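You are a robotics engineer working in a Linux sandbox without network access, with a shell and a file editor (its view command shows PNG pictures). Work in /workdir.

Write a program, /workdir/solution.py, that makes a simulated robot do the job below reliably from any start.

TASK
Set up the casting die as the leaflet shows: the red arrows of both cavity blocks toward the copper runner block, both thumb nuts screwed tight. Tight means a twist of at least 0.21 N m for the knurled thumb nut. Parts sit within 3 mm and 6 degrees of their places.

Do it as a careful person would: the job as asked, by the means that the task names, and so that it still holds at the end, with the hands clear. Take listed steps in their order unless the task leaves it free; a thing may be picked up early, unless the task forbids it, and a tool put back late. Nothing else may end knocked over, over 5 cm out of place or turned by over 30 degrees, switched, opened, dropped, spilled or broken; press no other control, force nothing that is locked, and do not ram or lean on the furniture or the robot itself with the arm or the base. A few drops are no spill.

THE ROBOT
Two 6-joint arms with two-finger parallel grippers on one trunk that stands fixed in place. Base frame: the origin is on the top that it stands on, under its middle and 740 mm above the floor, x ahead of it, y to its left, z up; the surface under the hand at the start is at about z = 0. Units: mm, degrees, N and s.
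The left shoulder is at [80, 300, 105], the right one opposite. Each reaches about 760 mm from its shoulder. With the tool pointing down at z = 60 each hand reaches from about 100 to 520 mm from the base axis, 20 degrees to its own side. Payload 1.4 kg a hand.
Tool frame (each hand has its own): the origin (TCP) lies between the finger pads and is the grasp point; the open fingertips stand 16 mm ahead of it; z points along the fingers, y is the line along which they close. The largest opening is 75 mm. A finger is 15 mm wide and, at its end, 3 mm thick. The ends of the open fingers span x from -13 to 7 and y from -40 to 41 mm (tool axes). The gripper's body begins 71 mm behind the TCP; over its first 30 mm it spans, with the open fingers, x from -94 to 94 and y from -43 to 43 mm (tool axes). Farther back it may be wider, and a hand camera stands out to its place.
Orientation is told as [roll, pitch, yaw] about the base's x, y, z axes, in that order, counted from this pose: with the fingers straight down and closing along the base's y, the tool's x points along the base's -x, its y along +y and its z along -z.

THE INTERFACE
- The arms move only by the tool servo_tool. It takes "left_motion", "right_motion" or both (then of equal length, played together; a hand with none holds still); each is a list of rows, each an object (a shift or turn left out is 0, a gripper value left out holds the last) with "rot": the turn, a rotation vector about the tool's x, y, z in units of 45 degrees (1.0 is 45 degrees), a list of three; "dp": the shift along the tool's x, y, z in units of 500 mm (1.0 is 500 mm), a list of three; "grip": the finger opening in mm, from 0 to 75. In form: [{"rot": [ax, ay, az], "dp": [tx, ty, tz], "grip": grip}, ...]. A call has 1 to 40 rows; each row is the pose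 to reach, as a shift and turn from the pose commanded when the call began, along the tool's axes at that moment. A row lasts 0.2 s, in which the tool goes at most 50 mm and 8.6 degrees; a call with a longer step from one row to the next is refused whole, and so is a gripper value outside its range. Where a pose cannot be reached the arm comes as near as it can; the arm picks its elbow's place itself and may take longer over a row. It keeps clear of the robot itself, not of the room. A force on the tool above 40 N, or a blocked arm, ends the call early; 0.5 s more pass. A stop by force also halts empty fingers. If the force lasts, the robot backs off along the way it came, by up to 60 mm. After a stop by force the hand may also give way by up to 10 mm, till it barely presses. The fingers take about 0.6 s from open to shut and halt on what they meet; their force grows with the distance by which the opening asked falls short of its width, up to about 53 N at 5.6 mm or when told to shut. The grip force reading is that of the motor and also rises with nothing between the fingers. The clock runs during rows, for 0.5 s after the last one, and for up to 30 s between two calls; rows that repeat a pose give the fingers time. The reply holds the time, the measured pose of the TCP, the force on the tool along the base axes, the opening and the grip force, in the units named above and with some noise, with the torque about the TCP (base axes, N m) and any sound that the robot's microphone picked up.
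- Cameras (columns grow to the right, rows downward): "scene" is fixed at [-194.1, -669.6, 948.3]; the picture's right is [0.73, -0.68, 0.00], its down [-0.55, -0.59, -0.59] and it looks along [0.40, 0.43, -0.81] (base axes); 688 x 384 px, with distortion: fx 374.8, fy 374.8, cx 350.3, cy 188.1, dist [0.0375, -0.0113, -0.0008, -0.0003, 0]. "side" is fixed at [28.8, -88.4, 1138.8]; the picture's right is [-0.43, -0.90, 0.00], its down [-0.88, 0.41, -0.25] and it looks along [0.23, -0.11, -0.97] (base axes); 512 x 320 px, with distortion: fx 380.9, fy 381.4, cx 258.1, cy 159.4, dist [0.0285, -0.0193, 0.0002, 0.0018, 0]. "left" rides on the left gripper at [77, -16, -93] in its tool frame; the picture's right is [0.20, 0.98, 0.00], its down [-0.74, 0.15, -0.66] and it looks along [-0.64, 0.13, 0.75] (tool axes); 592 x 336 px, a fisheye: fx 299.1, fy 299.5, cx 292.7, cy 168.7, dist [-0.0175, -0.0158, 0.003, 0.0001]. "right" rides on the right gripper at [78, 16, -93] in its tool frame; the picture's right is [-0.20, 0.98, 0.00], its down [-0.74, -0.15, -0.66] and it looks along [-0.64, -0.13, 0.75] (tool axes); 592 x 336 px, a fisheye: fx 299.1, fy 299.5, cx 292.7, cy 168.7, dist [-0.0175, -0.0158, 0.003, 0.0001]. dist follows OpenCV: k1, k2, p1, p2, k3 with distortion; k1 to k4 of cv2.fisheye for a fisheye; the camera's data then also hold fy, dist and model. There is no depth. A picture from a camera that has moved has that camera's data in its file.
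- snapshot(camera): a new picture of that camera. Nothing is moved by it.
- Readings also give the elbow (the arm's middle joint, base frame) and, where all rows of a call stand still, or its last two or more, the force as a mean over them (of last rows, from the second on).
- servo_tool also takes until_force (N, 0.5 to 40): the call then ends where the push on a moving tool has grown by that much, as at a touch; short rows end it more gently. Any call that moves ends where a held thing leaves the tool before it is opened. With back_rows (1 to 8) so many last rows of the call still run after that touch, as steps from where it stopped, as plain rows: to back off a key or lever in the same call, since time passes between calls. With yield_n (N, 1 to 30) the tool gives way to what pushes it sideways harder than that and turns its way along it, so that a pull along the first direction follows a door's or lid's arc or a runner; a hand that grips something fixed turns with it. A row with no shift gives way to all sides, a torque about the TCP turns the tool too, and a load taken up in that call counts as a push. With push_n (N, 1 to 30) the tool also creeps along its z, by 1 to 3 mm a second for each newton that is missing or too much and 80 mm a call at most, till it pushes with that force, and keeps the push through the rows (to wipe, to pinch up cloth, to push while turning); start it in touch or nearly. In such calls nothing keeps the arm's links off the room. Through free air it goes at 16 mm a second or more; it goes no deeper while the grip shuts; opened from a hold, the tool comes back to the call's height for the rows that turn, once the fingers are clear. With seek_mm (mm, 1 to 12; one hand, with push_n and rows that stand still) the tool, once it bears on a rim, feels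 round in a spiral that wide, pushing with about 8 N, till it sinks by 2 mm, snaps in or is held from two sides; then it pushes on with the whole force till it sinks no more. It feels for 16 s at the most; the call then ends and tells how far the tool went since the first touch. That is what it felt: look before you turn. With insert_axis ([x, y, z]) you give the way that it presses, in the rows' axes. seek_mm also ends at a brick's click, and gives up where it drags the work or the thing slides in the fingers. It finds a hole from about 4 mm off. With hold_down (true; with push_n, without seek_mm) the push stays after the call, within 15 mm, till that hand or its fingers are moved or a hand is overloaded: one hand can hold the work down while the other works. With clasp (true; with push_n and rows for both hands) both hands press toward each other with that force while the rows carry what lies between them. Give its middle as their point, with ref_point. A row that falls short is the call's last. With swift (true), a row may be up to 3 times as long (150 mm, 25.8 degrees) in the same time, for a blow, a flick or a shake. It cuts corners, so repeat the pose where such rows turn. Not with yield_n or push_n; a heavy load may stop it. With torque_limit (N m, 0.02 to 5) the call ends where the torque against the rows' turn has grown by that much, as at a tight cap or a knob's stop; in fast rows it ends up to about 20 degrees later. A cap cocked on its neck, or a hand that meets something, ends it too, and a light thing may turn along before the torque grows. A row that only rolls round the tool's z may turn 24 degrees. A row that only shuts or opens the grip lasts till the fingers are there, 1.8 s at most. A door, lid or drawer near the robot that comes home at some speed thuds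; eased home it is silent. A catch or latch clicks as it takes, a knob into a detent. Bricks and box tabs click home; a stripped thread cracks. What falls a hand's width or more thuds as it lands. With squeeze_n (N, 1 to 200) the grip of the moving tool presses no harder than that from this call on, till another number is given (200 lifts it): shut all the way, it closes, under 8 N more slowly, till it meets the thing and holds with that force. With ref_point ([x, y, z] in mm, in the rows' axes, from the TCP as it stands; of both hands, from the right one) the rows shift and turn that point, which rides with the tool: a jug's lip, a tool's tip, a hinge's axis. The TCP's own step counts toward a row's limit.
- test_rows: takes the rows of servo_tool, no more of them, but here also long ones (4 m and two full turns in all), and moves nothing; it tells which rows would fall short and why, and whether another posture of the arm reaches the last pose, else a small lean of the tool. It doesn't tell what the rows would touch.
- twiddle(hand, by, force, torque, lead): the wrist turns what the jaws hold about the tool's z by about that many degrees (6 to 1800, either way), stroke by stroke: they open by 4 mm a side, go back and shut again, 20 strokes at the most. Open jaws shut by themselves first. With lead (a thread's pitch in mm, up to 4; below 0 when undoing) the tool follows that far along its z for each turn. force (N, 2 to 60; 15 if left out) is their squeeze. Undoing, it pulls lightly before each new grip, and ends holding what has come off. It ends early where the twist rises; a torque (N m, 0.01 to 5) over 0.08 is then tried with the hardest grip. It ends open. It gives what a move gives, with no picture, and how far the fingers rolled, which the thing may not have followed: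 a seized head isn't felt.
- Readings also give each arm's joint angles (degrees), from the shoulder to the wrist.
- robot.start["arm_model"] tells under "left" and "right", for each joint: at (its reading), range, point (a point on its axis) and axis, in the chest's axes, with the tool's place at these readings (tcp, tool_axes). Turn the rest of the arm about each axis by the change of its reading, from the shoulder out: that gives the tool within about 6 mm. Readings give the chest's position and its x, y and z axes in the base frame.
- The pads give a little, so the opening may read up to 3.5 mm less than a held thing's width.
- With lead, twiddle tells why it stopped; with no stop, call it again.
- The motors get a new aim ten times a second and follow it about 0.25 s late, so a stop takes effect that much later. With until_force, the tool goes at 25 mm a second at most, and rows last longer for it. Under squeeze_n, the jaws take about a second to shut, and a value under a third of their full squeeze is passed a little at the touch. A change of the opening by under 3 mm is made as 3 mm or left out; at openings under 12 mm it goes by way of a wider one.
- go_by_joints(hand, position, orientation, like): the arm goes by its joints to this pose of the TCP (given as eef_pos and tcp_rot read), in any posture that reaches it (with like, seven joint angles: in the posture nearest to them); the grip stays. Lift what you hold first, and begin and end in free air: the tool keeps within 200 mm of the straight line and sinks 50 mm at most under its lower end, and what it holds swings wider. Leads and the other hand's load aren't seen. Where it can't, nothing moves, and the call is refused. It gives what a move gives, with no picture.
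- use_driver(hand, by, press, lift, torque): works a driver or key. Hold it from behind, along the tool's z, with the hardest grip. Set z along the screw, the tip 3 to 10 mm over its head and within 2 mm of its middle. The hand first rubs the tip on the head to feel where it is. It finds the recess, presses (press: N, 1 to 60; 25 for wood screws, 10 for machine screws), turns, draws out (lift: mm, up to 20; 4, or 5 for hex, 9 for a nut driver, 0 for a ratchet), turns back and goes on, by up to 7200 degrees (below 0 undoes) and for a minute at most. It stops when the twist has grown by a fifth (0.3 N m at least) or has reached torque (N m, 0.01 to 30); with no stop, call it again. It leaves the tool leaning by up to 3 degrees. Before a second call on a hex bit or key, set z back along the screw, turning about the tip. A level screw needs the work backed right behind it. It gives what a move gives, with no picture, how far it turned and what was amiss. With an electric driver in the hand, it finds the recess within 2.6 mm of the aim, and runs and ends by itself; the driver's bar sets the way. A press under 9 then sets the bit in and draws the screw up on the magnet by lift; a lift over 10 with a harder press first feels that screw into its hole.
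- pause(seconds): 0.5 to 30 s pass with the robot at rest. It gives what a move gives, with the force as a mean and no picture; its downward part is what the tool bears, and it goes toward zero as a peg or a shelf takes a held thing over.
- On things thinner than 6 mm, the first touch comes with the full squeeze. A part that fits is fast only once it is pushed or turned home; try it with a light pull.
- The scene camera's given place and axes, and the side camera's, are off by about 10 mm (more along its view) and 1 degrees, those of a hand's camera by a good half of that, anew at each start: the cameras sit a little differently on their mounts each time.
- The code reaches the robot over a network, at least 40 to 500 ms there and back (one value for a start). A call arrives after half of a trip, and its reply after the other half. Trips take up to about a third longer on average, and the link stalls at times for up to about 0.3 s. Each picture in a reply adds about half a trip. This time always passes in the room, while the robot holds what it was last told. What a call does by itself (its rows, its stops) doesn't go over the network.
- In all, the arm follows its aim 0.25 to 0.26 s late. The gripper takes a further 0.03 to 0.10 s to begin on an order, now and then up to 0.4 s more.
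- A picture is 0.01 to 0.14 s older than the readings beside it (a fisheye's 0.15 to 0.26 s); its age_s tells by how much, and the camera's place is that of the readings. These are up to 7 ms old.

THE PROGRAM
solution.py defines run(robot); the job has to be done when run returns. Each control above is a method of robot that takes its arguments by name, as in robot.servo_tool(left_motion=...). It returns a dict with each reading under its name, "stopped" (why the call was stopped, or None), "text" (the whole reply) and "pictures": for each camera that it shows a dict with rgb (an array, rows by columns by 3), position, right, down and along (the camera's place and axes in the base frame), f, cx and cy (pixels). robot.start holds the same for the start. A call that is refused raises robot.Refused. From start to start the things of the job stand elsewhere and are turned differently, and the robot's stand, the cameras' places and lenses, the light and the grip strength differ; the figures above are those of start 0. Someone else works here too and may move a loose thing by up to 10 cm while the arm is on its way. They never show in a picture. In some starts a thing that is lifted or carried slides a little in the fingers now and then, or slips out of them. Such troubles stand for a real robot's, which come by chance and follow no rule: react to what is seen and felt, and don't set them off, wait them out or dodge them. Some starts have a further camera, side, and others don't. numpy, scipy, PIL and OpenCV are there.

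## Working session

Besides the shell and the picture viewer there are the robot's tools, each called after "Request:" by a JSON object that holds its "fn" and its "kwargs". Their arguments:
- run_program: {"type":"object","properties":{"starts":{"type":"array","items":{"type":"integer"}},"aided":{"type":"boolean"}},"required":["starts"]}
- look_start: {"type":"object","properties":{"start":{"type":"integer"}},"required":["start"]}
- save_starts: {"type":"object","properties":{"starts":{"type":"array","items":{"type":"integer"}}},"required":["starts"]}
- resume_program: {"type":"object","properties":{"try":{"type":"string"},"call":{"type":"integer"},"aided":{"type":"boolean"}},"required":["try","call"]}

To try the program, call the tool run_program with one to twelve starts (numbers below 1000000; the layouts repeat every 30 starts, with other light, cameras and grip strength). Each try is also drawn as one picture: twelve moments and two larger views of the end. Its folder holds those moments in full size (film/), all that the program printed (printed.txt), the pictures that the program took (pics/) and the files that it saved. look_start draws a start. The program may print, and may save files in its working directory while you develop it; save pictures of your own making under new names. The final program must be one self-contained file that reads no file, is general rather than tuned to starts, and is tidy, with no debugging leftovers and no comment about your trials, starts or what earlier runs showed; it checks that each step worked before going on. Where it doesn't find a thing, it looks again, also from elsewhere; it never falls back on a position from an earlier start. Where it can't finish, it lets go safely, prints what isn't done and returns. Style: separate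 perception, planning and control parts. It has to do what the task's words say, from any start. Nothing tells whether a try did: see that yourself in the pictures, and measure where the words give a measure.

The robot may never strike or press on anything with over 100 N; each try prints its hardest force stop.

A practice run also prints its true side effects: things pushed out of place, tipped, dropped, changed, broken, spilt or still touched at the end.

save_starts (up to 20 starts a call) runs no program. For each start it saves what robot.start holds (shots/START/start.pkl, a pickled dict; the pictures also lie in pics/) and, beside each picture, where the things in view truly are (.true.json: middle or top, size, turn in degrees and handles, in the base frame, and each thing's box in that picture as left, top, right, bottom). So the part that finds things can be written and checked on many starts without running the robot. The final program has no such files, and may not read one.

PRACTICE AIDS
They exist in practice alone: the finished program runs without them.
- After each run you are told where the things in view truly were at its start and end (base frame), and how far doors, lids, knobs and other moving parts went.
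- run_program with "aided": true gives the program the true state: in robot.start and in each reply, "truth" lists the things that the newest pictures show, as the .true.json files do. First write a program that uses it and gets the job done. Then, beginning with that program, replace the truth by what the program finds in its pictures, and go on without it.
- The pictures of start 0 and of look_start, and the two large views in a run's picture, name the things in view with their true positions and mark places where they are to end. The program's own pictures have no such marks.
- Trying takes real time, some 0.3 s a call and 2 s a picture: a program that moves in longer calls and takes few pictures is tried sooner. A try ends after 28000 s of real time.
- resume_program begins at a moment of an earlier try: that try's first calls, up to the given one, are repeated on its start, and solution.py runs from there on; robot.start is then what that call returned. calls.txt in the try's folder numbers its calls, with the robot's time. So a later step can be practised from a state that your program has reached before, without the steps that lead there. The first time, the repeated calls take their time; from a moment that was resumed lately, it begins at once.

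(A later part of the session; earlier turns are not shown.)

```bash
cd /workdir && cat src/50_space.py src/52_planner.py
```

```text
# ======================================================================================
# Planning: free space
# ======================================================================================

MAST = mast_shape()
ROOMY = 25.0
LINK_RADIUS = 42.0
HIGH_POSTURE = np.array([0.0, -5, 85, 80, 90, 0])


def raised(joints, share):
    return joints + (HIGH_POSTURE - joints) * share * np.array([0, 1, 1, 1, 1, 0])


def distance_between(shape, pose, other, other_pose):
    relative = inverse(other_pose) @ pose
    return min(other.nearest(apply(relative, shape.probes), ROOMY), shape.nearest(apply(inverse(relative), other.probes), ROOMY))


class Space:
    """What stands in one arm's way at the moment."""

    def __init__(self, world, bench, side, without=None, parked=None):
        """The body `without` is left out; with `parked`, the other arm is taken to be in its posture there."""
        self.world, self.bench, self.side, self.chain = world, bench, side, world.chains[side]
        self.things = [(body.kind.shape, world.pose(body))
                       for body in world.bodies if body.parent != side and body is not without]
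        other = opposite(side)
        posture = parked[other] if parked else world.postures[other][0]
        self.things.append((hand_shape(OPEN), world.true_forward(other, posture)[0]))
        self.other_spine = world.chains[other].spine(posture)
        self.middles = np.array([apply(pose, np.mean(shape.bounds, axis=0)) for shape, pose in self.things])
        self.radii = np.array([length(np.ptp(shape.bounds, axis=0)) / 2 for shape, _ in self.things])

    def room_of(self, shape, pose):
        """How far a shape is from everything but the bench's top."""
        points = apply(pose, shape.probes)
        room = min(self.world.trunk.nearest(points, ROOMY), self.bench.room(points),
                   cdist(points[::3], self.other_spine).min() - LINK_RADIUS)
        for index in np.flatnonzero(cdist(self.middles, points[::3]).min(axis=1) < self.radii + ROOMY):
            room = min(room, distance_between(shape, pose, *self.things[index]))
        return room

    def room(self, joints, gap, load=None):
        """The room round the arm, its hand and its load (a shape and its pose in the hand), and the room below them."""
        tool = self.world.true_forward(self.side, joints)[0]
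        spine, hand = self.chain.spine(joints), hand_shape(2 * round(gap / 2))
        flanks = (spine[2:, None] + LINK_RADIUS * np.array([[1, 0, 0], [0, 1, 0], [0, -1, 0], [0, 0, -1]])).reshape(-1, 3)
        room = min(self.bench.room(flanks), cdist(spine, self.other_spine).min() - 2 * LINK_RADIUS,
                   MAST.nearest(spine, 2 * LINK_RADIUS) - LINK_RADIUS + 10)
        below = np.inf
        for shape, pose in [(hand, tool)] + ([(load[0], tool @ load[1])] if load else []):
            room = min(room, self.room_of(shape, pose),
                       shape.nearest(apply(inverse(pose), spine[:7]), 2 * LINK_RADIUS) - LINK_RADIUS + 12)
            below = min(below, apply(pose, shape.corners)[:, 2].min())
        return room, below

    def room_along(self, corners, gap, load, enough):
        """The least room on the straight ways between postures; near both ends less is needed."""
        path = np.vstack([corners[:1]] + [self.chain.steps(a, b, 22) for a, b in zip(corners, corners[1:])])
        places = np.array([self.chain.pose(joints)[:3, 3] for joints in path])
        turned = np.minimum(np.abs(path - path[0]).max(axis=1), np.abs(path - path[-1]).max(axis=1))
        away = np.maximum(cdist(places, places[[0, -1]]).min(axis=1), turned)
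        least = ROOMY
        for index in np.random.default_rng(0).permutation(np.arange(1, len(path) - 1)):
            least = min(least, min(self.room(path[index], gap, load)) + max(0, 16 - away[index] / 3))
            if least < enough:
                break
        return least

    def route(self, start, end, gap, load=None):
        """Postures that lead from one to another in free air, the lowest way first; None if there is none."""
        best_room, best = -np.inf, []

        def detours():
            yield []
            for shares in sorted(itertools.product((0.12, 0.3, 0.6, 1.0), repeat=2), key=sum):
                yield [raised(start, shares[0]), raised(end, shares[1])]
            random = np.random.default_rng(0)
            for count in range(500):
                first, along, last = random.random(3)
                corners = np.array([raised(start, first), raised(start + (end - start) * along, 1), raised(end, last)])
                if count > 60 and count % 3 and len(best) == 3:
                    corners = best
                sizes = random.choice((0, 0.3, 1), (3, 1)) * (15, 15, 15, 10, 5, 40)
                yield np.clip(corners + random.normal(size=(3, 6)) * sizes, *(self.chain.limits + (6, -6)).T)

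        for detour in detours():
            if len(detour) == 3 and len(best) < 3 and best_room <= 3:
                best_room = -np.inf
            room = self.room_along([start, *detour, end], gap, load, best_room)
            if room > best_room:
                best_room, best = room, detour
            if best_room > 18 or (best_room > 12 and len(detour) > 2):
                break
        return [*best, end] if best_room > 3 else None
# ======================================================================================
# Planning: grasps and moves
# ======================================================================================

PITCHES = (0, -10, 10, -20, 20, -30, 30, -37, 37, -42)
STEEP_PITCHES = (-46, 46, -53, 53, -60, 60, -75, 75, -90, 90)


@dataclass
class Move:
    """A body's way to a goal in one grip."""
    body: Body
    side: str
    grasp: np.ndarray            # the tool's pose in the body's frame
    goal: np.ndarray
    spin: np.ndarray             # the turn at the goal that makes no difference to the body's looks
    opening: float
    seat: Seat
    cost: float = 0.0
    strain: float = 0.0          # the part of the cost that falls at the goal
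    postures: tuple = ()         # the arm's, at both ends

    @property
    def width(self):
        return width_across(self.body.kind, self.grasp)


def width_across(kind, grasp):
    return float(np.abs(grasp[:2, 1]) @ kind.size[:2]) if not kind.round else kind.size[0]


def grasp_of(kind, closing, pitch):
    """The tool's pose in a body's frame. A pitched hand holds it higher, by as much as the fingertips' corners dip."""
    dip = heading(abs(pitch)) @ (kind.bite, 6.7) - kind.bite if pitch in PITCHES else 0.0
    return shift(z=kind.grip_height + max(dip - 0.5, 0)) @ tool_attitude(closing, pitch) @ shift(z=kind.bite - FINGERTIP)


def lift_for(body):
    return 42.0 if body.kind is PILLAR else 32.0


def cheapest(moves):
    return min(filter(None, moves), key=lambda move: move.cost, default=None)


class Planner:
    """Chooses the arm and the grasp for each part, and free places where a part can change hands."""

    def __init__(self, world, bench, parked):
        self.world, self.bench, self.parked = world, bench, parked
        self.notes = {side: [] for side in SIDES}

    def note(self, side, joints, cost):
        """Keeps what has been learnt about a posture, as a further cost."""
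        self.notes[side].append((joints, cost))

    def noted(self, side, joints):
        return [cost for other, cost in self.notes[side] if np.abs(other - joints).max() < 3.5]

    def effort(self, space, tools, gap):
        """What it costs to bring the hand through these poses, or inf, and the posture at the first one."""
        postures = []
        for tool in tools:
            postures.append(self.world.solve(space.side, tool, postures[-1] if postures else None, margin=4.5))
            if postures[-1] is None:
                return np.inf, None
        cramp = 0.0
        for joints in (postures[0], postures[-1]):
            room, below = space.room(joints, gap)
            if min(room, below) < 1.5:
                return np.inf, None
            cramp = max(cramp, 12 / room + max(0, 5 - below) / 2 + max(0, 12 - space.chain.slack(joints)) ** 2 / 30)
        joints, tool = postures[0], tools[0]
        reach = space.chain.radius(tool[:3, 3]) / 200 + max(0, 72 - joints[2]) / 12 + max(0, joints[2] - 125) / 8
        slant = (180 - tilt_of(tool)) / 24 + abs(tool[2, 1]) * 30 + abs(joints[5]) / 200
        return cramp + reach + slant + sum(self.noted(space.side, joints)), joints

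    def best_turn(self, space, kind, poses, grasp, gap):
        """Of the grasps that look alike, the cheapest for a body that goes through these poses: cost, posture, grasp."""
        grasps = [spin @ grasp for spin in kind.equivalents(np.eye(4))]
        options = [(*self.effort(space, [pose @ grasp for pose in poses], gap), grasp) for grasp in grasps
                   if abs((poses[0] @ grasp)[2, 1]) < 0.2 and (poses[0] @ grasp)[2, 2] < -0.6]
        return min(options, key=lambda option: option[0], default=(np.inf, None, None))

    def direct(self, body, pose, goal, seat=None, pitches=PITCHES):
        """The best move that takes a body from a pose to a goal in one grip, or None."""
        kind, best, lift = body.kind, None, shift(z=lift_for(body))
        if max(tilt_of(pose), tilt_of(goal)) > 20:
            pitches = PITCHES + STEEP_PITCHES
        elif seat and kind is NUT:
            pitches = (0,)
        way_in = [goal] + ([goal @ shift(*point) for point in seat.lane[::-1]] if seat else [lift @ goal])
        closings = kind.closings
        if not seat and not kind.round and kind.size[0] < OPEN - 5:
            closings = np.arange(0, kind.period, 90)
        for side in sorted(SIDES, key=lambda side: self.world.chains[side].radius(pose[:3, 3])):
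            space = Space(self.world, self.bench, side, body, self.parked)
            for spare, pitch, closing in itertools.product((20, 11), pitches, closings):
                cost = (spare < 20) + 3 * (closing not in kind.closings)
                slant = sum(abs(abs(pitch) - tilt_of(end)) for end in (pose, goal)) / 24
                bound = best.cost if best else np.inf
                if cost + slant + 3 > bound:
                    continue
                grasp = grasp_of(kind, closing, pitch)
                width = width_across(kind, grasp)
                opening = min(width + spare, OPEN)
                taking, start, take = self.best_turn(space, kind, [pose, lift @ pose], grasp, opening)
                if cost + taking + 1.5 < bound:
                    strain, end, leave = self.best_turn(space, kind, way_in, grasp, width + 10)
                    if cost + taking + strain < bound:
                        best = Move(body, side, take, goal, leave @ inverse(take), opening, seat, cost + taking + strain,
                                    strain, (start, end))
        return best

    def free_places(self, body, toward, count=14):
        """Places on the bare bench with room round them, those near a point first."""
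        reach = length(body.kind.size[:2]) / 2
        places = self.bench.bare(reach + 15)[:, :2]
        others = np.vstack([apply(self.world.pose(other), other.kind.shape.probes)
                            for other in self.world.bodies if other is not body] + [self.world.trunk.probes])
        places = places[places[:, 0] > 60]
        room = cdist(places, others[:, :2]).min(axis=1) - reach
        places, room = places[room > 18], room[room > 18]
        chosen = []
        for index in np.argsort(np.linalg.norm(places - toward[:2], axis=1) - 4 * np.minimum(room, 45)):
            if len(chosen) < count and all(length(places[index] - other) > 45 for other in chosen):
                chosen.append(places[index])
        return chosen

    def relay(self, body, goal, seat, most_strain):
        """A move to a free place from which the body can be taken to its seat, or None."""
        kind, pose = body.kind, self.world.pose(body)
        for place in self.free_places(body, np.array([230.0, (pose[1, 3] + 2 * goal[1, 3]) / 3])):
            moves = []
            for yaw in [0] if kind.round else np.arange(0, kind.period, 45):
                first = self.direct(body, pose, flat(*place, yaw))
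                second = first and self.direct(body, first.goal, goal, seat, PITCHES[:3])
                if second and second.strain < most_strain:
                    moves.append(replace(first, cost=first.cost + second.cost))
            if moves:
                return cheapest(moves)
        return None

    def aside(self, body):
        """A move that stands a body upright on a free place near it, or None."""
        pose = self.world.pose(body)
        for place in self.free_places(body, np.array([280.0, pose[1, 3]]), 8):
            move = length(place - pose[:2, 3]) > 40 and self.direct(body, pose, flat(*place, yaw_of(pose)))
            if move and move.strain < 9:
                return move
        return None

    def half_up(self, body):
        """A move that lays a toppled body aslant, turned so that it can be stood up from there; or None."""
        kind, pose = body.kind, self.world.pose(body)
        for place in self.free_places(body, np.array([280.0, pose[1, 3]]), 8):
            moves = []
            for yaw in range(0, 360, 45):
                first = self.direct(body, pose, kind.resting(kind.rests[-1], *place, yaw))
                second = first and self.direct(body, first.goal, flat(*place, 0))
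                if second:
                    moves.append(replace(first, cost=first.cost + second.cost))
            if moves:
                return cheapest(moves)
        return None

    def set_down(self, body, side):
        """A move that sets a held body on a free place."""
        kind, tool = body.kind, self.world.pose(side)
        grasp = inverse(self.world.pose(body)) @ tool
        space, lift = Space(self.world, self.bench, side, body, self.parked), shift(z=lift_for(body))
        for rest in kind.rests:
            for place in self.free_places(body, tool[:3, 3], 40):
                stops = [kind.resting(rest, *place, yaw) for yaw in range(0, 360, 30)]
                spins = kind.equivalents(np.eye(4)) if any(rest) else [np.eye(4)]
                options = [(self.effort(space, [stop @ spin @ grasp, lift @ stop @ spin @ grasp], width_across(kind, grasp) + 10)[0],
                            stop, spin) for stop in stops for spin in spins if abs((stop @ spin @ grasp)[2, 1]) < 0.3]
                cost, stop, spin = min(options, key=lambda option: option[0], default=(np.inf, None, None))
                if cost < 12:
                    return Move(body, side, grasp, stop, spin, OPEN, None)
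        raise Trouble(f"there is no place to set the {kind.name} down")

    def neighbours(self, body, within):
        """The loose bodies near a body, the nearest first."""
        gaps = {other: cdist(*(apply(self.world.pose(each), each.kind.shape.probes) for each in (body, other))).min()
                for other in self.world.bodies if other is not body and other.kind in LOOSE and not other.fitted}
        return sorted((other for other in gaps if gaps[other] < within), key=gaps.get)

    def riders(self, plate):
        """The bodies that stand on the plate."""
        return [body for body in self.neighbours(plate, 25)
                if apply(self.world.pose(body), body.kind.shape.corners)[:, 2].min() > PLATE.size[2] / 2]

    def toward(self, body, goal, seat, direct):
        """The next move of a body toward a seat: the direct one, unless the arm would work under needless strain."""
        if tilt_of(self.world.pose(body)) > 20:
            return self.aside(body) or self.half_up(body)
        if body.kind is PLATE and self.riders(body):
            return self.aside(self.riders(body)[0])
        if body.kind is PILLAR:
            seated = (self.direct(other, self.world.pose(other), goal, seat) for other in self.world.of_kind(PILLAR) if other.fitted)
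            return direct or cheapest(seated) or self.relay(body, goal, seat, np.inf)
        easiest = direct and self.direct(body, goal, goal, seat)
        if direct and (not easiest or direct.strain < easiest.strain + 3):
            return direct
        return self.relay(body, goal, seat, direct.strain - 2 if direct else np.inf) or direct

    def next_move(self, bodies, seats):
        """The next move toward filling one of these seats with one of these bodies."""
        goals = {seat: self.world.pose(self.world.of_kind(BOLSTER)[0]) @ seat.pose for seat in seats}
        direct = {(body, seat): tilt_of(self.world.pose(body)) < 20 and self.direct(body, self.world.pose(body), goals[seat], seat)
                  for body, seat in itertools.product(bodies, seats)}

        def cost(pair):
            return direct[pair].cost if direct[pair] else 22 + length((self.world.pose(pair[0]) - goals[pair[1]])[:3, 3]) / 100

        pairs = min((list(zip(bodies, order)) for order in itertools.permutations(seats, len(bodies))),
                    key=lambda pairs: sum(map(cost, pairs)))
        for body, seat in sorted(direct, key=lambda pair: (pair not in pairs, cost(pair))):
            move = self.toward(body, goals[seat], seat, direct[body, seat])
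            if move:
                return move
        for neighbour in itertools.chain(*(self.neighbours(body, 45) for body in bodies)):
            move = self.aside(neighbour)
            if move:
                return move
        raise Stuck(f"no way is found to take the {bodies[0].kind.name} to its place")
```

```bash
cd /workdir && cat src/60_arm.py src/62_hand.py
```

```text
# ======================================================================================
# Control: one arm
# ======================================================================================

DITHER = np.array([0.55, 1.25, -1.05, 0.7, 0.9, 0.85])
DROOP = np.array([0.0, 0.22, 0.15, 0, 0, 0])
STIFFNESS = np.array([80, 80, 80, 10, 10, 10]) * RAD    # N m a degree
JOINT_FRICTION_TORQUE = 0.06                            # what the reading shows of it in a roll, N m
FULL_SQUEEZE = 200
MOST_ROWS = 40
DOWN = np.array([0.0, 0.0, -1.0])


class Arm:
    """Plays joint paths through servo_tool and keeps track of what was commanded.

    `aim` is the last command and `goal` the readings that it was meant to bring about. They differ
    by how far the joints give way to the load's `weight`, to a `push`, and by their `droop`.
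    After a move that fell short the arm is `adrift`: its last command is known only roughly.
    """

    def __init__(self, robot, side):
        self.robot, self.side = robot, side
        self.chain = Chain(robot.start, side)
        self.read(robot.start)
        self.aim, self.goal, self.droop = self.joints.copy(), self.joints.copy(), DROOP.copy()
        self.push, self.adrift = np.zeros(3), False
        self.bear(0.0)

    def call(self, control, **arguments):
        try:
            self.read(getattr(self.robot, control)(**arguments))
        except self.robot.Refused as refusal:
            self.goal = self.joints.copy()
            raise Trouble(f"a move of the {self.side} arm was refused: {refusal}") from refusal

    def read(self, reply):
        """Takes in a reply. The joint angles and the tool's pose are rounded, so both are used."""
        joints = np.array(reply[f"{self.side}_joint angles"])[MOVING_JOINTS]
        self.reading = shift(*reply[f"{self.side}_eef_pos"])
        self.reading[:3, :3] = Rotation.from_euler("xyz", reply[f"{self.side}_tcp_rot"], degrees=True).as_matrix()
        self.reading = self.reading @ TOOL_DOWN
        pose, twists = self.chain.forward(joints)
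        weights = np.array([0.5, 0.5, 0.5, 1, 1, 1])
        design = np.vstack([adjoint(inverse(pose)) @ twists * weights[:, None], np.eye(6)])
        misfit = np.concatenate([to_twist(inverse(pose) @ self.reading) * weights, np.zeros(6)])
        self.joints = joints + np.linalg.lstsq(design, misfit, rcond=None)[0]
        self.gap, self.squeeze = reply[f"{self.side}_finger_gap"], reply[f"{self.side}_finger_force"]
        self.force, self.torque = reply[f"{self.side}_contact_force"], reply[f"{self.side}_ft_torque"]
        self.reply = reply

    @property
    def posture(self):
        """The joint angles, and how far each trails its command."""
        return self.joints.copy(), self.goal - self.joints

    def bear(self, weight, point=(0, 0, 0)):
        """Tells about what the load weighs, and where its foot is in the tool's frame."""
        self.weight, self.weight_doubt, self.point = weight, (0.3 * weight) ** 2, point

    def give(self, joints, force):
        """How far the joints give way to a force on the load."""
        pose, twists = self.chain.forward(joints)
        moments = twists[:3] / RAD + np.cross(twists[3:].T, apply(pose, self.point)).T
        return force @ moments / 1000 / STIFFNESS

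    def command_for(self, joints, push):
        return joints - self.droop + self.give(joints, push - self.weight * DOWN)

    def learn(self):
        """Puts what the arm lacks after coming to rest in free air down to its load and its droop."""
        lack, pattern = self.joints - self.goal, self.give(self.joints, DOWN)
        gain = pattern / (0.25 * FRICTION_LAG) ** 2
        self.weight_doubt /= 1 + self.weight_doubt * gain @ pattern
        more = self.weight_doubt * gain @ lack
        self.weight += more
        self.droop += 0.2 * (lack - more * pattern)

    def jump(self, joints):
        """Goes by go_by_joints, after which the commanded pose is known again."""
        target = self.chain.pose(joints)
        angles = Rotation.from_matrix((target @ TOOL_DOWN)[:3, :3]).as_euler("xyz", degrees=True)
        self.call("go_by_joints", hand=self.side, position=target[:3, 3].tolist(), orientation=angles.tolist(),
                  like=np.insert(joints, 2, 0.0).tolist())
        self.aim, self.goal, self.adrift = np.array(joints), np.array(joints), False

    def realign(self):
        """To be called in free air."""
        if self.adrift:
            with contextlib.suppress(Trouble):
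                self.jump(self.goal)

    def rows(self, path, grip=None):
        start, twists = inverse(self.chain.pose(self.aim)), [np.zeros(6)]
        for joints in path:
            twist = to_twist(start @ self.chain.pose(joints))
            if length(twist[3:] - twists[-1][3:]) > 180:
                twist[3:] *= 1 - 360 / length(twist[3:])
            twists.append(twist)
        extra = {} if grip is None else {"grip": float(np.clip(grip, 0, OPEN))}
        return [{"dp": (twist[:3] / 500).tolist(), "rot": (twist[3:] / 45).tolist(), **extra} for twist in twists[1:]]

    def falls_short(self, path, grip):
        """The rows of a path that the robot would not finish, since it keeps clear of itself."""
        if all(joints[2] < 112 and length(self.chain.pose(joints)[:2, 3]) > 190 for joints in path):
            return []
        picked = np.unique(np.linspace(0, len(path) - 1, MOST_ROWS).round().astype(int))
        text = self.robot.test_rows(**{f"{self.side}_motion": self.rows(np.array(path)[picked], grip)})["text"]
        return [picked[int(row) - 1] for rows in re.findall(r"short: row ([\d, ]+)", text) for row in re.findall(r"\d+", rows)]

    def hampering(self, joints, gap):
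        """What that costs at and just over a posture: nothing, some if the tremor has to be cut there, or inf."""
        column = [self.chain.solve(shift(z=height) @ self.chain.pose(joints), joints, margin=-20) for height in (36, 18)]
        column = [posture for posture in column if posture is not None] + [joints]
        high = raised(joints, 1)
        way = [*np.linspace(self.aim, high, 12)[1:], *np.linspace(high, column[0], 10)[1:-1]]
        slight, full = ([posture + sign * size * DITHER for posture in column for sign in (1, -1)] for size in (0.9, 2.5))
        first = min((row for row in self.falls_short(way + slight + full, gap) if row >= len(way)), default=None)
        return 0.0 if first is None else np.inf if first < len(way + slight) else 4.0

    def play(self, path, grip=None, **options):
        """Commands these postures, one a row; returns whether all of them were played."""
        path = [*self.chain.steps(self.aim, path[0], 48)[:-1], *path]
        for first in range(0, len(path), MOST_ROWS):
            piece = path[first:first + MOST_ROWS]
            self.call("servo_tool", **{f"{self.side}_motion": self.rows(piece, grip)}, **options)
            if self.reply["stopped"]:
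                self.aim, self.goal = self.joints.copy(), self.joints.copy()
                return False
            if "out of reach" in self.reply["text"]:
                self.aim, self.goal, self.adrift = self.command_for(self.joints, self.push), self.joints.copy(), True
                raise Trouble(f"the {self.side} arm fell short of a pose")
            self.aim = np.array(piece[-1])
        return True

    def play_any(self, paths, goal, push, grip, **options):
        """Plays the first of these paths to a goal that the robot would finish."""
        path = next((path for path in paths if not self.falls_short(path, grip)), None)
        if path is None:
            raise Trouble(f"the {self.side} arm would meet the robot itself")
        self.goal, self.push = np.array(goal), np.array(push, float)
        return self.play(path, grip, **options)

    def travel(self, corners, grip=None, push=(0, 0, 0), stride=30):
        """Goes briskly by these postures; each joint is led by as much as its friction holds it back."""
        path = []
        for start, end in zip([self.goal, *corners], corners):
            lead = np.clip((end - start) / 0.5, -1, 1) * FRICTION_LAG * 0.9
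            path += [self.command_for(joints, np.array(push)) + lead for joints in self.chain.steps(start, end, stride)]
        return self.play_any([path + path[-1:] * 4], corners[-1], push, grip)

    def creep(self, corners, stride=2.5, shake=1.7, fading=12, push=(0, 0, 0), stay=0, grip=None, **options):
        """Goes slowly by these postures while a small tremor, which fades at the end, undoes the friction.

        Meanwhile the push changes to `push`; then the tremor goes on for `stay` rows.
        """
        path, goal = [], [self.goal, *corners][-1]
        for start, end in zip([self.goal, *corners], corners):
            path += list(self.chain.steps(start, end, stride))
        path += [goal] * max(int(length(self.push - push) / 1.5) + 1 - len(path), 0)
        path = [self.command_for(*row) for row in zip(path, np.linspace(self.push, push, len(path) + 1)[1:])]
        sizes = np.concatenate([np.full(len(path) + stay, shake), np.linspace(shake, 0.6, fading), [0] * (1 + 2 * (0 < fading < 8))])
        path += path[-1:] * (len(sizes) - len(path))
        tremors = (np.outer(np.minimum(sizes, most) * (-1) ** np.arange(len(sizes)), DITHER) for most in (shake, 1.3, 0.8, 0))
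        return self.play_any((path + tremor for tremor in tremors), goal, push, grip, **options)

    def grip(self, opening, squeeze=FULL_SQUEEZE):
        return self.play([self.aim] * 2, opening, squeeze_n=squeeze)
# ======================================================================================
# Control: one hand
# ======================================================================================

NUDGED = np.array([1.5, 1.5, 0.05, 0.05, 0.05, 1.5])
IN_HAND = np.array([1.2, 0.3, 1.2, 0.7, 2.5, 0.7])
IN_SEAT = np.array([0.5, 0.5, 0.25, 0.3, 0.3, 0.5])


class Hand:
    """An arm with its camera: it looks, takes parts and puts them down."""

    def __init__(self, arm, world, eyes, bench):
        self.arm, self.side, self.world, self.eyes, self.bench = arm, arm.side, world, eyes, bench
        self.load, self.held_gap = None, 0.0

    def sync(self):
        self.world.set_posture(self.side, *self.arm.posture)

    def picture(self):
        data = self.arm.robot.snapshot(camera=self.side)["pictures"][self.side]
        picture = Picture(data, self.side, self.arm.posture, self.arm.gap)
        self.eyes.enter(picture)
        return picture

    def look(self, *bodies):
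        """Takes a picture and follows these bodies in it, and those round them."""
        self.last = self.picture()
        eye = self.world.camera(self.side)[0][:3, 3]
        others = [body for body in self.world.bodies
                  if body not in bodies and length(self.world.pose(body)[:3, 3] - eye) < 260 + body.kind.size[0] / 2]
        self.last.shown = self.eyes.follow(self.last, [*others, *bodies])
        return self.last.shown

    def make_sure_of(self, body):
        if not self.look(body).get(body, True) and not body.fitted:
            raise Trouble(f"the {body.kind.name} isn't where it was", body)

    def posture_for(self, tool, near=True):
        joints = self.world.solve(self.side, tool, self.arm.goal if near else None, margin=1.0)
        if joints is None:
            raise Trouble(f"the {self.side} arm can't reach a pose")
        return joints

    def holding(self, pose):
        """The tool's pose at which the load is at this pose."""
        return pose @ inverse(self.world.pose(self.load)) @ self.world.pose(self.side)

    @property
    def carried(self):
        """The load's shape and its pose in the hand, or None."""
        return self.load and (self.load.kind.shape, inverse(self.holding(np.eye(4))))

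    def check(self, finished):
        self.sync()
        if self.load and self.arm.gap < self.held_gap - 4:
            body, self.load = self.load, None
            self.arm.bear(0.0)
            raise Trouble(f"the {body.kind.name} slipped out of the hand", body)
        if not finished:
            raise Trouble(f"the {self.side} arm was stopped: {self.arm.reply['stopped']}")

    def fly(self, joints, opening=None):
        """Goes to a posture by a free way."""
        self.arm.realign()
        gap = max(self.arm.gap, opening or 0)
        corners = Space(self.world, self.bench, self.side).route(self.arm.goal, joints, gap, self.carried)
        if corners is None:
            raise Trouble(f"there is no free way for the {self.side} arm")
        self.check(self.arm.travel(corners, opening))
        self.arm.realign()

    def ease(self, *tools, **manner):
        """Goes slowly through these poses of the tool, in straight lines."""
        corners, start = [], self.world.true_forward(self.side, self.arm.goal)[0]
        for tool in tools:
            twist = to_twist(inverse(start) @ tool)
            count = 1 + int(max(length(twist[:3]) / 15, length(twist[3:]) / 2.5))
            corners += [self.posture_for(start @ from_twist(twist * (k + 1) / count)) for k in range(count)]
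            start = tool
        self.check(self.arm.creep(corners, **manner))

    def settle(self, *tools, stride=3.0):
        """Like `ease`, for a pose in free air; what the arm then lacks tells how much it droops."""
        self.ease(*tools, stride=stride, shake=1.9, fading=18)
        self.arm.learn()

    def take(self, move):
        """Grips the move's body and lifts it."""
        world, body = self.world, move.body

        def above(height):
            return shift(z=height) @ world.pose(body) @ move.grasp

        self.fly(self.posture_for(above(lift_for(body)), near=False), move.opening)
        world.shake(body, IN_SEAT if body.fitted else NUDGED)
        self.make_sure_of(body)
        self.settle(above(body.kind.size[2] - body.kind.grip_height + body.kind.bite + 9), stride=4)
        self.make_sure_of(body)
        for _ in range(3):
            self.settle(above(0))
            self.look(body)
            miss = to_twist(inverse(above(0)) @ world.pose(self.side))
            if np.all(np.abs(miss[:3]) < (1.2, 2.0, 1.5)):
                break
        if np.any(np.abs(miss[:3]) > (3.5, 4.5, 3.5)):
            raise Trouble(f"the {self.side} hand doesn't get to the {body.kind.name}")
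        self.check(self.arm.grip(0))
        if not -4.5 < self.arm.gap - move.width < 2:
            raise Trouble(f"the fingers closed to {self.arm.gap} mm on the {body.kind.name}")
        lifted = above(lift_for(body))
        tool = world.pose(self.side)
        world.put(body, tool @ from_twist(-miss * (1, 0, 1, 0, 1, 0)) @ inverse(move.grasp), self.side, IN_HAND, tool)
        self.load, self.held_gap = body, self.arm.gap
        self.arm.bear(body.kind.weight, inverse(move.grasp)[:3, 3])
        self.ease(lifted, stride=3, fading=2)

    def see_load(self, *others):
        """Looks where the load is in the hand; it may have slid."""
        if not self.look(self.load, *others).get(self.load, True):
            raise Trouble(f"the {self.load.kind.name} isn't seen in the hand")

    def release(self, parent, pose, deviation):
        """Takes all strain off the load, lets go of it where it stands and draws back."""
        body, self.load = self.load, None
        self.arm.bear(0.0)
        self.arm.goal = self.arm.joints.copy()
        self.check(self.arm.creep([], shake=1.4, fading=5))
        self.check(self.arm.grip(self.arm.gap + 10))
        self.world.put(body, pose, parent, deviation)

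    def back_off(self):
        """After a trouble: eases an empty grip and rises straight up till the hand is in free air."""
        self.sync()
        if np.abs(self.arm.joints - self.arm.goal).max() > 2.5:
            self.arm.goal = self.arm.joints.copy()
        if not self.load and self.arm.squeeze > 3:
            self.arm.grip(self.arm.gap + 11)
        space = Space(self.world, self.bench, self.side)
        start = self.world.pose(self.side)
        for height in range(0, 100, 10):
            joints = self.world.solve(self.side, shift(z=height) @ start, self.arm.goal, margin=1.0)
            if joints is None:
                height -= 10
                break
            if min(space.room(joints, self.arm.gap, self.carried)) > 16:
                break
        if height > 0:
            self.ease(shift(z=height) @ start, stride=3, fading=2)

    def put_down(self, move):
        """Sets the load on the bench."""
        body, goal = self.load, move.goal @ move.spin
        self.fly(self.posture_for(self.holding(shift(z=lift_for(body)) @ goal), near=False))
        self.see_load()
        self.ease(self.holding(goal), push=2 * DOWN, fading=0, stay=2)
        off = (self.world.pose(body) - goal)[:2, 3]
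        self.release(None, shift(*off) @ move.goal, ON_BENCH * (0.3, 0.3, 1, 1, 1, 0.5))
        self.ease(shift(z=lift_for(body)) @ self.world.pose(self.side), stride=4, fading=2)
        self.look(body)
```

```bash
cd /workdir && cat src/64_fitting.py src/66_screwing.py
```

```text
# ======================================================================================
# Control: fitting a part into the die
# ======================================================================================


class Fitting:
    """Brings the part that a hand holds into its seat."""

    def __init__(self, hand, move):
        self.hand, self.world, self.body, self.seat, self.spin = hand, hand.world, move.body, move.seat, move.spin
        self.die = self.world.of_kind(BOLSTER)[0]

    @property
    def frame(self):
        return self.world.pose(self.die) @ self.seat.pose

    def tool_for(self, pose):
        return self.hand.holding(self.frame @ pose @ self.spin)

    def offset(self):
        """The twist by which the part is off its seat."""
        return to_twist(inverse(self.frame) @ self.world.pose(self.body) @ inverse(self.spin))

    def hover_for(self, stages):
        first = stages[0]
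        x = self.seat.lane[-1][0] or first.place[0]
        return Stage((x, first.place[1], self.seat.lane[-1][2]), first.lean).pose

    def ways(self):
        """The variants of the seat's stages that the arm can play, the roomiest first."""
        hand, rated = self.hand, []
        space = Space(self.world, hand.bench, hand.side)
        for variant in self.seat.variants:
            for share in (1.0, 0.6, 0.0):
                stages = [stage.mapped(variant, share) for stage in self.seat.stages]
                postures = [self.world.solve(hand.side, self.tool_for(pose), hand.arm.goal, margin=3.5)
                            for pose in (self.hover_for(stages), stages[0].pose)]
                if all(joints is not None for joints in postures):
                    room = min(*space.room(postures[1], hand.arm.gap), 8)
                    if room > 1 or not share:
                        rated.append((30 * share + room + min(hand.arm.chain.slack(postures[0]), 15) / 3, stages))
                        break
        return [stages for _, stages in sorted(rated, key=lambda pair: -pair[0])[:4]]

    def approach(self):
        hand = self.hand
        hand.fly(hand.posture_for(self.tool_for(shift(*self.seat.lane[0])), near=False))
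        hand.see_load(self.die)
        hand.settle(*(self.tool_for(shift(*point)) for point in self.seat.lane[:-1]), stride=4)

    def attempt(self, stages):
        """One try at the fit; returns whether the part went in."""
        hand, hover = self.hand, self.hover_for(stages)
        hand.ease(self.tool_for(shift(*self.seat.lane[-1])), stride=3, fading=0)
        for _ in range(3):
            hand.settle(self.tool_for(hover))
            hand.see_load(self.die)
            if np.all(np.abs(self.offset() - to_twist(hover))[:3] < (1.2, 1.2, 2.5)):
                break
        for stage in stages:
            hand.ease(self.tool_for(stage.pose), push=self.frame[:3, :3] @ stage.push, stay=stage.stay, stride=2,
                      fading=2 * (stage is stages[-1]))
            if stage is stages[-1]:
                hand.see_load(self.die)
            if self.offset()[2] > stage.ceiling:
                return False
        return length(self.offset()[:2]) < 3

    def insert(self):
        self.approach()
        for stages in itertools.islice(itertools.cycle(self.ways()), 6):
            if self.attempt(stages):
                return
        raise Trouble(f"the {self.body.kind.name} doesn't go in")

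    def let_go(self):
        """Lets go of the part, which from now on counts as a piece of the die."""
        height = self.offset()[2] if self.body.kind is NUT else 0.0
        self.hand.release(self.die, self.frame @ shift(z=height) @ self.spin, IN_SEAT)
        self.seat.body, self.body.fitted = self.body, True

    def leave(self):
        """Lets go and draws back; returns whether the part is seen in its place."""
        hand, out = self.hand, self.tool_for(shift(z=self.seat.lane[0][2]))
        self.let_go()
        hand.ease(out, stride=4, fading=2)
        return hand.look(self.body).get(self.body, True)
# ======================================================================================
# Control: screwing a nut down
# ======================================================================================

THREAD_PITCH = 1.25
ROLL_STEP = 7.0
LIGHT_SQUEEZE, HARD_SQUEEZE = 11, 46
TIGHT, SURELY_TIGHT = 0.21, 0.32    # N m


class Screwing:
    """Turns a nut that is on its stud, stroke by stroke.

    The pads slip round the nut at about 0.01 N m for each newton of squeeze, so they act as a clutch.
    """

    def __init__(self, hand, seat):
        self.hand, self.arm, self.world, self.seat, self.nut = hand, hand.arm, hand.world, seat, seat.body
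        self.twist = 0.0

    @property
    def frame(self):
        return self.world.pose(self.nut.parent) @ self.seat.pose

    @property
    def height(self):
        return (inverse(self.frame) @ self.world.pose(self.nut))[2, 3]

    def tool_for(self, yaw, lift=0.0):
        return self.frame @ shift(z=self.height + lift - 2) @ grasp_of(NUT, yaw, 0)

    def sweep(self):
        """The yaws and postures of the longest clockwise stroke round the nut."""
        side, space = self.hand.side, Space(self.world, self.hand.bench, self.hand.side, self.nut)
        ahead = self.arm.chain.bearing(self.frame[:3, 3]) - yaw_of(self.frame)
        runs = [[]]
        for yaw in ahead + np.arange(128, -129, -ROLL_STEP):
            joints = self.world.solve(side, self.tool_for(yaw), runs[-1][-1][1] if runs[-1] else None, margin=5)
            if joints is not None and space.room(joints, NUT.size[0] + 14)[0] > 3:
                runs[-1].append((yaw, joints))
            else:
                runs.append([])
        longest = max(runs, key=len)
        if len(longest) < 5:
            raise Trouble(f"the {side} hand has no room to turn the nut")
        return [yaw for yaw, _ in longest], [joints for _, joints in longest]

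    @property
    def at_nut(self):
        return length((self.world.pose(self.hand.side) - self.tool_for(0))[:3, 3]) < 12

    def look(self):
        self.world.shake(self.nut, np.array([0, 0, 1.0, 0, 0, 0]))
        self.hand.look(self.nut)

    def reach(self):
        """Brings the open fingers round the nut."""
        yaws, _ = self.sweep()
        yaw = yaws[len(yaws) // 2]
        self.hand.fly(self.hand.posture_for(self.tool_for(yaw, 36), near=False), NUT.size[0] + 14)
        self.look()
        self.hand.settle(self.tool_for(yaw, 22))
        self.look()
        self.hand.settle(self.tool_for(yaw))

    def leave(self):
        if self.at_nut:
            self.hand.ease(shift(z=36) @ self.world.pose(self.hand.side), stride=4, fading=2)

    def wind_back(self):
        """Turns the open hand to the start of a stroke; returns the stroke's postures."""
        _, postures = self.sweep()
        nearest = np.abs(np.array(postures) - self.arm.goal).max(axis=1).argmin()
        self.hand.check(self.arm.travel(postures[nearest::-1], stride=6.1 * ROLL_STEP))
        self.hand.settle()
        self.look()
        return postures

    def turn(self, postures):
        """Turns through these postures; returns the twist that is felt at the end, or None if the pads let go."""
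        finished = self.arm.travel(postures[1:], push=DOWN, stride=6.1 * ROLL_STEP)
        self.hand.sync()
        if not finished:
            return None
        lag = self.arm.goal - self.arm.joints + self.arm.give(self.arm.goal, DOWN)
        by_lag = STIFFNESS * lag @ (postures[-1] - postures[-2]) / ROLL_STEP
        return (by_lag + self.arm.torque[2] - JOINT_FRICTION_TORQUE) / 2

    def let_go(self):
        self.hand.check(self.arm.grip(NUT.size[0] + 11))

    def stroke(self):
        """One light stroke; returns how far that takes a free nut down."""
        postures = self.wind_back()
        self.hand.check(self.arm.grip(0, LIGHT_SQUEEZE))
        self.turn(postures)
        self.let_go()
        return (len(postures) - 1) * ROLL_STEP / 360 * THREAD_PITCH

    def run_down(self):
        """Runs the nut down to just above its washer."""
        spare = self.height + 6
        while self.height > 2.1:
            spare -= self.stroke()
            if spare < 0:
                raise Trouble("the nut doesn't run down")

    def snug(self):
        self.look()
        left = self.height + 0.6
        while left > 0:
            left -= self.stroke()

    def tighten(self):
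        """Turns with a hard grip till a firm twist is felt twice."""
        felt = []
        for squeeze in (HARD_SQUEEZE,) * 3 + (FULL_SQUEEZE,) * 3:
            postures = self.wind_back()
            self.hand.check(self.arm.grip(0, squeeze))
            for first in range(0, len(postures) - 3, 3):
                twist = self.turn(postures[first:first + 4])
                if twist is None:
                    break
                felt.append(twist)
                self.twist = sorted([0.0] + felt[-4:])[-2]
                if self.twist > SURELY_TIGHT:
                    break
            self.let_go()
            if self.twist > SURELY_TIGHT:
                return
        if self.twist < TIGHT:
            raise Trouble("the nut doesn't get tight")
```

```bash
cd /workdir && cat src/68_scout.py src/70_job.py
```

```text
# ======================================================================================
# Control: looking round
# ======================================================================================

# Poses to look from, the inner ones first: bearing (outward), radius, height, roll (outward), pitch.
VIEWS = [(-10, 220, 150, 0, 0), (-30, 330, 190, 0, -15), (-30, 200, 145, -60, 0), (-70, 200, 145, -40, 0),
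         (0, 200, 145, -110, 0), (0, 200, 145, -60, 0), (0, 200, 145, 110, 0), (15, 200, 145, 60, 0),
         (35, 330, 190, 0, -15), (60, 290, 145, -110, 0), (90, 290, 145, -110, 0), (60, 330, 190, 0, -15),
         (75, 200, 145, 60, 0)]
MORE_VIEWS = [(bearing, radius, 135, roll, pitch) for bearing in (-55, -20, 15, 50, 85)
              for radius, roll, pitch in ((240, 30, 0), (420, -20, -20))]
PARKINGS = [(bearing, 170, 150, 0, 0) for bearing in (45, 30, 15, 0)]


class Scout:
    """Moves the hands' cameras about to find things, and keeps the idle arm out of the way."""

    def __init__(self, hands, world, eyes, bench):
        self.hands, self.world, self.eyes, self.bench = hands, world, eyes, bench
        self.parked = {side: self.posture(side, PARKINGS[-1]) for side in SIDES}

    def posture(self, side, view):
        bearing, radius, height, roll, pitch = view
        chain, outward = self.world.chains[side], 1 if side == "left" else -1
        return chain.solve(chain.polar(bearing * outward, radius, height, roll * outward, pitch))

    def park(self, side):
        if np.abs(self.hands[side].arm.goal - self.parked[side]).max() > 1:
            self.hands[side].fly(self.parked[side])

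    def hand(self, side):
        """A hand to work with, once the other one is parked."""
        self.park(opposite(side))
        return self.hands[side]

    def survey(self):
        """Looks over the whole bench. Close looks at the die then tell each arm's errors, so that small things can be placed."""
        pictures = self.sweep()
        self.eyes.take_landmarks(pictures, LANDMARKS)
        self.chart(pictures)
        places = [self.world.pose(body)[:3, 3] for kind in LANDMARKS for body in self.world.of_kind(kind)]
        close = [picture for side in SIDES for place in places[:1] for picture in self.look_round(place, side)]
        self.eyes.take_landmarks(close, LANDMARKS)
        for side in SIDES:
            self.eyes.calibrate(side, close + pictures)
        self.world.loosen(4)
        self.read(close + pictures)
        self.follow(close + pictures)
        self.chart(close + pictures)
        self.search(LANDMARKS + LOOSE + (PILLAR,))

    def sweep(self):
        """Pictures from all round with both hands, keeping to where the bench has been seen to reach."""
        pictures = []
        for side, hand in self.hands.items():
            hand.arm.jump(self.parked[side])
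            hand.sync()
        for side, hand in self.hands.items():
            for view in VIEWS:
                joints = self.posture(side, view)
                if Space(self.world, self.bench, side).room_along([hand.arm.goal, joints, joints], OPEN, None, 15) > 15:
                    hand.check(hand.arm.travel([joints]))
                    pictures.append(hand.picture())
                    self.bench.take(pictures[-1], self.eyes)
            self.park(side)
        return pictures

    def chart(self, pictures):
        """Maps the bench afresh and chooses where the arms wait."""
        self.bench.forget()
        for picture in pictures:
            self.eyes.enter(picture)
            self.bench.take(picture, self.eyes)
        self.bench.find_clutter(self.world)
        self.sync()
        for side in SIDES:
            space = Space(self.world, self.bench, side)
            self.parked[side] = max((self.posture(side, view) for view in PARKINGS), key=lambda joints: space.room(joints, OPEN)[0])

    def sync(self):
        for hand in self.hands.values():
            hand.sync()

    def follow(self, pictures):
        for picture in pictures:
            self.eyes.enter(picture)
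            picture.shown = self.eyes.follow(picture, self.world.bodies)
        self.sync()

    def read(self, pictures):
        """Finds in these pictures what is missing."""
        self.follow(pictures)
        self.eyes.take_landmarks(pictures, self.world.missing(LANDMARKS))
        self.eyes.take_loose(pictures, self.world.missing(LOOSE))
        self.eyes.take_pillars(pictures)
        self.sync()

    def visit(self, side, postures):
        """The pictures from those of these postures that can be reached."""
        pictures, hand = [], self.hand(side)
        for joints in postures:
            space = Space(self.world, self.bench, side)
            if joints is not None and min(space.room(joints, OPEN)) > 15 and not hand.arm.hampering(joints, OPEN) \
                    and space.route(hand.arm.goal, joints, OPEN):
                hand.fly(joints, OPEN)
                pictures.append(hand.picture())
        return pictures

    def look_round(self, point, side=None):
        """Pictures of a place from three sides."""
        side = side or min(SIDES, key=lambda side: abs(self.world.chains[side].radius(point) - 280))
        chain, postures = self.world.chains[side], []
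        space = Space(self.world, self.bench, side, parked=self.parked)
        for roll in (-75, 0, 75):
            options = (chain.solve(chain.polar(chain.bearing(point), max(chain.radius(point) - back, 190), height, roll * share, pitch))
                       for back, height, share, pitch in itertools.product((0, 70, 150), (115, 150), (1, 0.4), (0, -20)))
            postures.append(next((joints for joints in options if joints is not None and min(space.room(joints, OPEN)) > 15), None))
        return self.visit(side, postures)

    def search(self, kinds, near=None):
        """Looks for the missing things of these kinds: round a place, at the plate, and then all over the bench."""
        places = [] if near is None else [near]
        places += [self.world.pose(plate)[:3, 3] for plate in self.world.of_kind(PLATE) if not plate.fitted]
        for place in places:
            if self.world.missing(kinds):
                self.read(self.look_round(place))
        for views in (MORE_VIEWS, VIEWS):
            for side in sorted(SIDES, key=lambda side: self.world.chains[side].radius(places[0]) if places else 0):
                if self.world.missing(kinds):
                    self.read(self.visit(side, [self.posture(side, view) for view in views]))
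# ======================================================================================
# The job
# ======================================================================================

MOST_TROUBLES = 7


class Job:
    def __init__(self, robot):
        arms = {side: Arm(robot, side) for side in SIDES}
        first = robot.start["pictures"]
        mounts = {side: inverse(arm.reading) @ camera_pose(first[side]) for side, arm in arms.items()}
        self.world = World({side: arm.chain for side, arm in arms.items()}, mounts)
        eyes, bench = Eyes(self.world), Bench()
        self.hands = {side: Hand(arm, self.world, eyes, bench) for side, arm in arms.items()}
        self.scout = Scout(self.hands, self.world, eyes, bench)
        self.planner = Planner(self.world, bench, self.scout.parked)
        self.steps = leaflet()
        self.nuts = {}
        for side, arm in arms.items():
            eyes.find_fingers(Picture(first[side], side, (arm.joints, np.zeros(6)), arm.gap))

    def do(self):
        self.scout.survey()
        self.work()

    def work(self):
        for seats in self.steps:
            self.persist(self.fill, seats)
        first, second = self.steps[-1]
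        for seat, action in ((second, Screwing.snug), (first, Screwing.snug), (first, Screwing.tighten),
                             (second, Screwing.tighten), (first, Screwing.tighten)):
            self.persist(self.screw, seat, action)

    def persist(self, action, *arguments):
        """Does a step; after a trouble it puts things in order and goes on."""
        trouble = None
        for _ in range(MOST_TROUBLES):
            try:
                if trouble:
                    self.recover(trouble)
                return action(*arguments)
            except Stuck:
                raise
            except Trouble as caught:
                print(f"Trouble: {caught}")
                trouble = caught
        raise trouble

    def recover(self, trouble):
        if trouble.lost in self.world.bodies:
            self.world.lose(trouble.lost)
        self.free_hands()
        if trouble.lost:
            self.scout.search([trouble.lost.kind], trouble.lost.origin[:3, 3])

    def free_hands(self):
        """Draws the hands up out of the work and sets down what they hold."""
        for side, hand in self.hands.items():
            hand.back_off()
            if hand.load:
                self.scout.hand(side).put_down(self.planner.set_down(hand.load, side))

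    def loose(self, kind):
        """The bodies of a kind that are not fitted yet; they are looked for if there are none."""
        if all(body.fitted for body in self.world.of_kind(kind)):
            self.scout.search([kind])
        bodies = [body for body in self.world.of_kind(kind) if not body.fitted]
        if not bodies:
            raise Stuck(f"no {kind.name} is found")
        return bodies

    def fill(self, seats):
        """Fills the seats of one step of the leaflet."""
        self.loose(BOLSTER)
        for _ in range(8):
            free = [seat for seat in seats if not seat.body]
            if not free:
                return
            move = self.plan(self.loose(free[0].kind), free)
            try:
                self.carry_out(move, seats)
            except Trouble as trouble:
                for joints in move.postures if not trouble.lost else ():
                    self.planner.note(move.side, joints, 2.0)
                raise
        raise Trouble(f"the {seats[0].kind.name} doesn't get to its place")

    def plan(self, bodies, seats):
        """The next move that the robot's own guard lets pass."""
        for _ in range(60):
            move, hampered = self.planner.next_move(bodies, seats), False
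            for joints in move.postures:
                if not self.planner.noted(move.side, joints):
                    cost = self.scout.hand(move.side).arm.hampering(joints, move.opening)
                    self.planner.note(move.side, joints, cost)
                    hampered |= cost > 0
            if not hampered:
                return move
        raise Trouble(f"the arms can't get at the {bodies[0].kind.name}")

    def carry_out(self, move, seats):
        hand = self.scout.hand(move.side)
        hand.take(move)
        for seat in seats:
            if seat.body is move.body:
                seat.body, move.body.fitted = None, False
        if not move.seat:
            return hand.put_down(move)
        fitting = Fitting(hand, move)
        fitting.insert()
        if move.body.kind is NUT:
            fitting.let_go()
            self.nuts[move.seat] = Screwing(hand, move.seat)
            self.persist(self.screw, move.seat, Screwing.run_down)
        elif not fitting.leave():
            self.confirm(move.seat)

    def confirm(self, seat):
        """Looks at a seat from other sides; a part that isn't seen there counts as lost."""
        body = seat.body
        pictures = self.scout.look_round(self.world.pose(body)[:3, 3])
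        self.scout.follow(pictures)
        verdicts = [picture.shown[body] for picture in pictures if body in picture.shown]
        if verdicts and not any(verdicts):
            seat.body = None
            raise Trouble(f"the {body.kind.name} isn't in its seat", body)

    def screw(self, seat, action):
        screwing = self.nuts[seat]
        if not screwing.at_nut:
            for other in self.nuts.values():
                other.leave()
            self.scout.hand(screwing.hand.side)
            screwing.reach()
        action(screwing)

    def undone(self):
        left = [f"{seat.kind.name} not in place" for seats in self.steps for seat in seats if not seat.body]
        tight = sum(screwing.twist >= TIGHT for screwing in self.nuts.values())
        return left + ["thumb nut not tight"] * (NUT.count - tight)

    def withdraw(self):
        self.free_hands()
        for side in SIDES:
            self.scout.park(side)


def run(robot):
    job = Job(robot)
    for action in (job.do, job.withdraw):
        try:
            action()
        except Trouble as trouble:
            print(f"Stopped: {trouble}")
    print("Not done: " + ", ".join(job.undone()) if job.undone() else "The die is set up.")
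```

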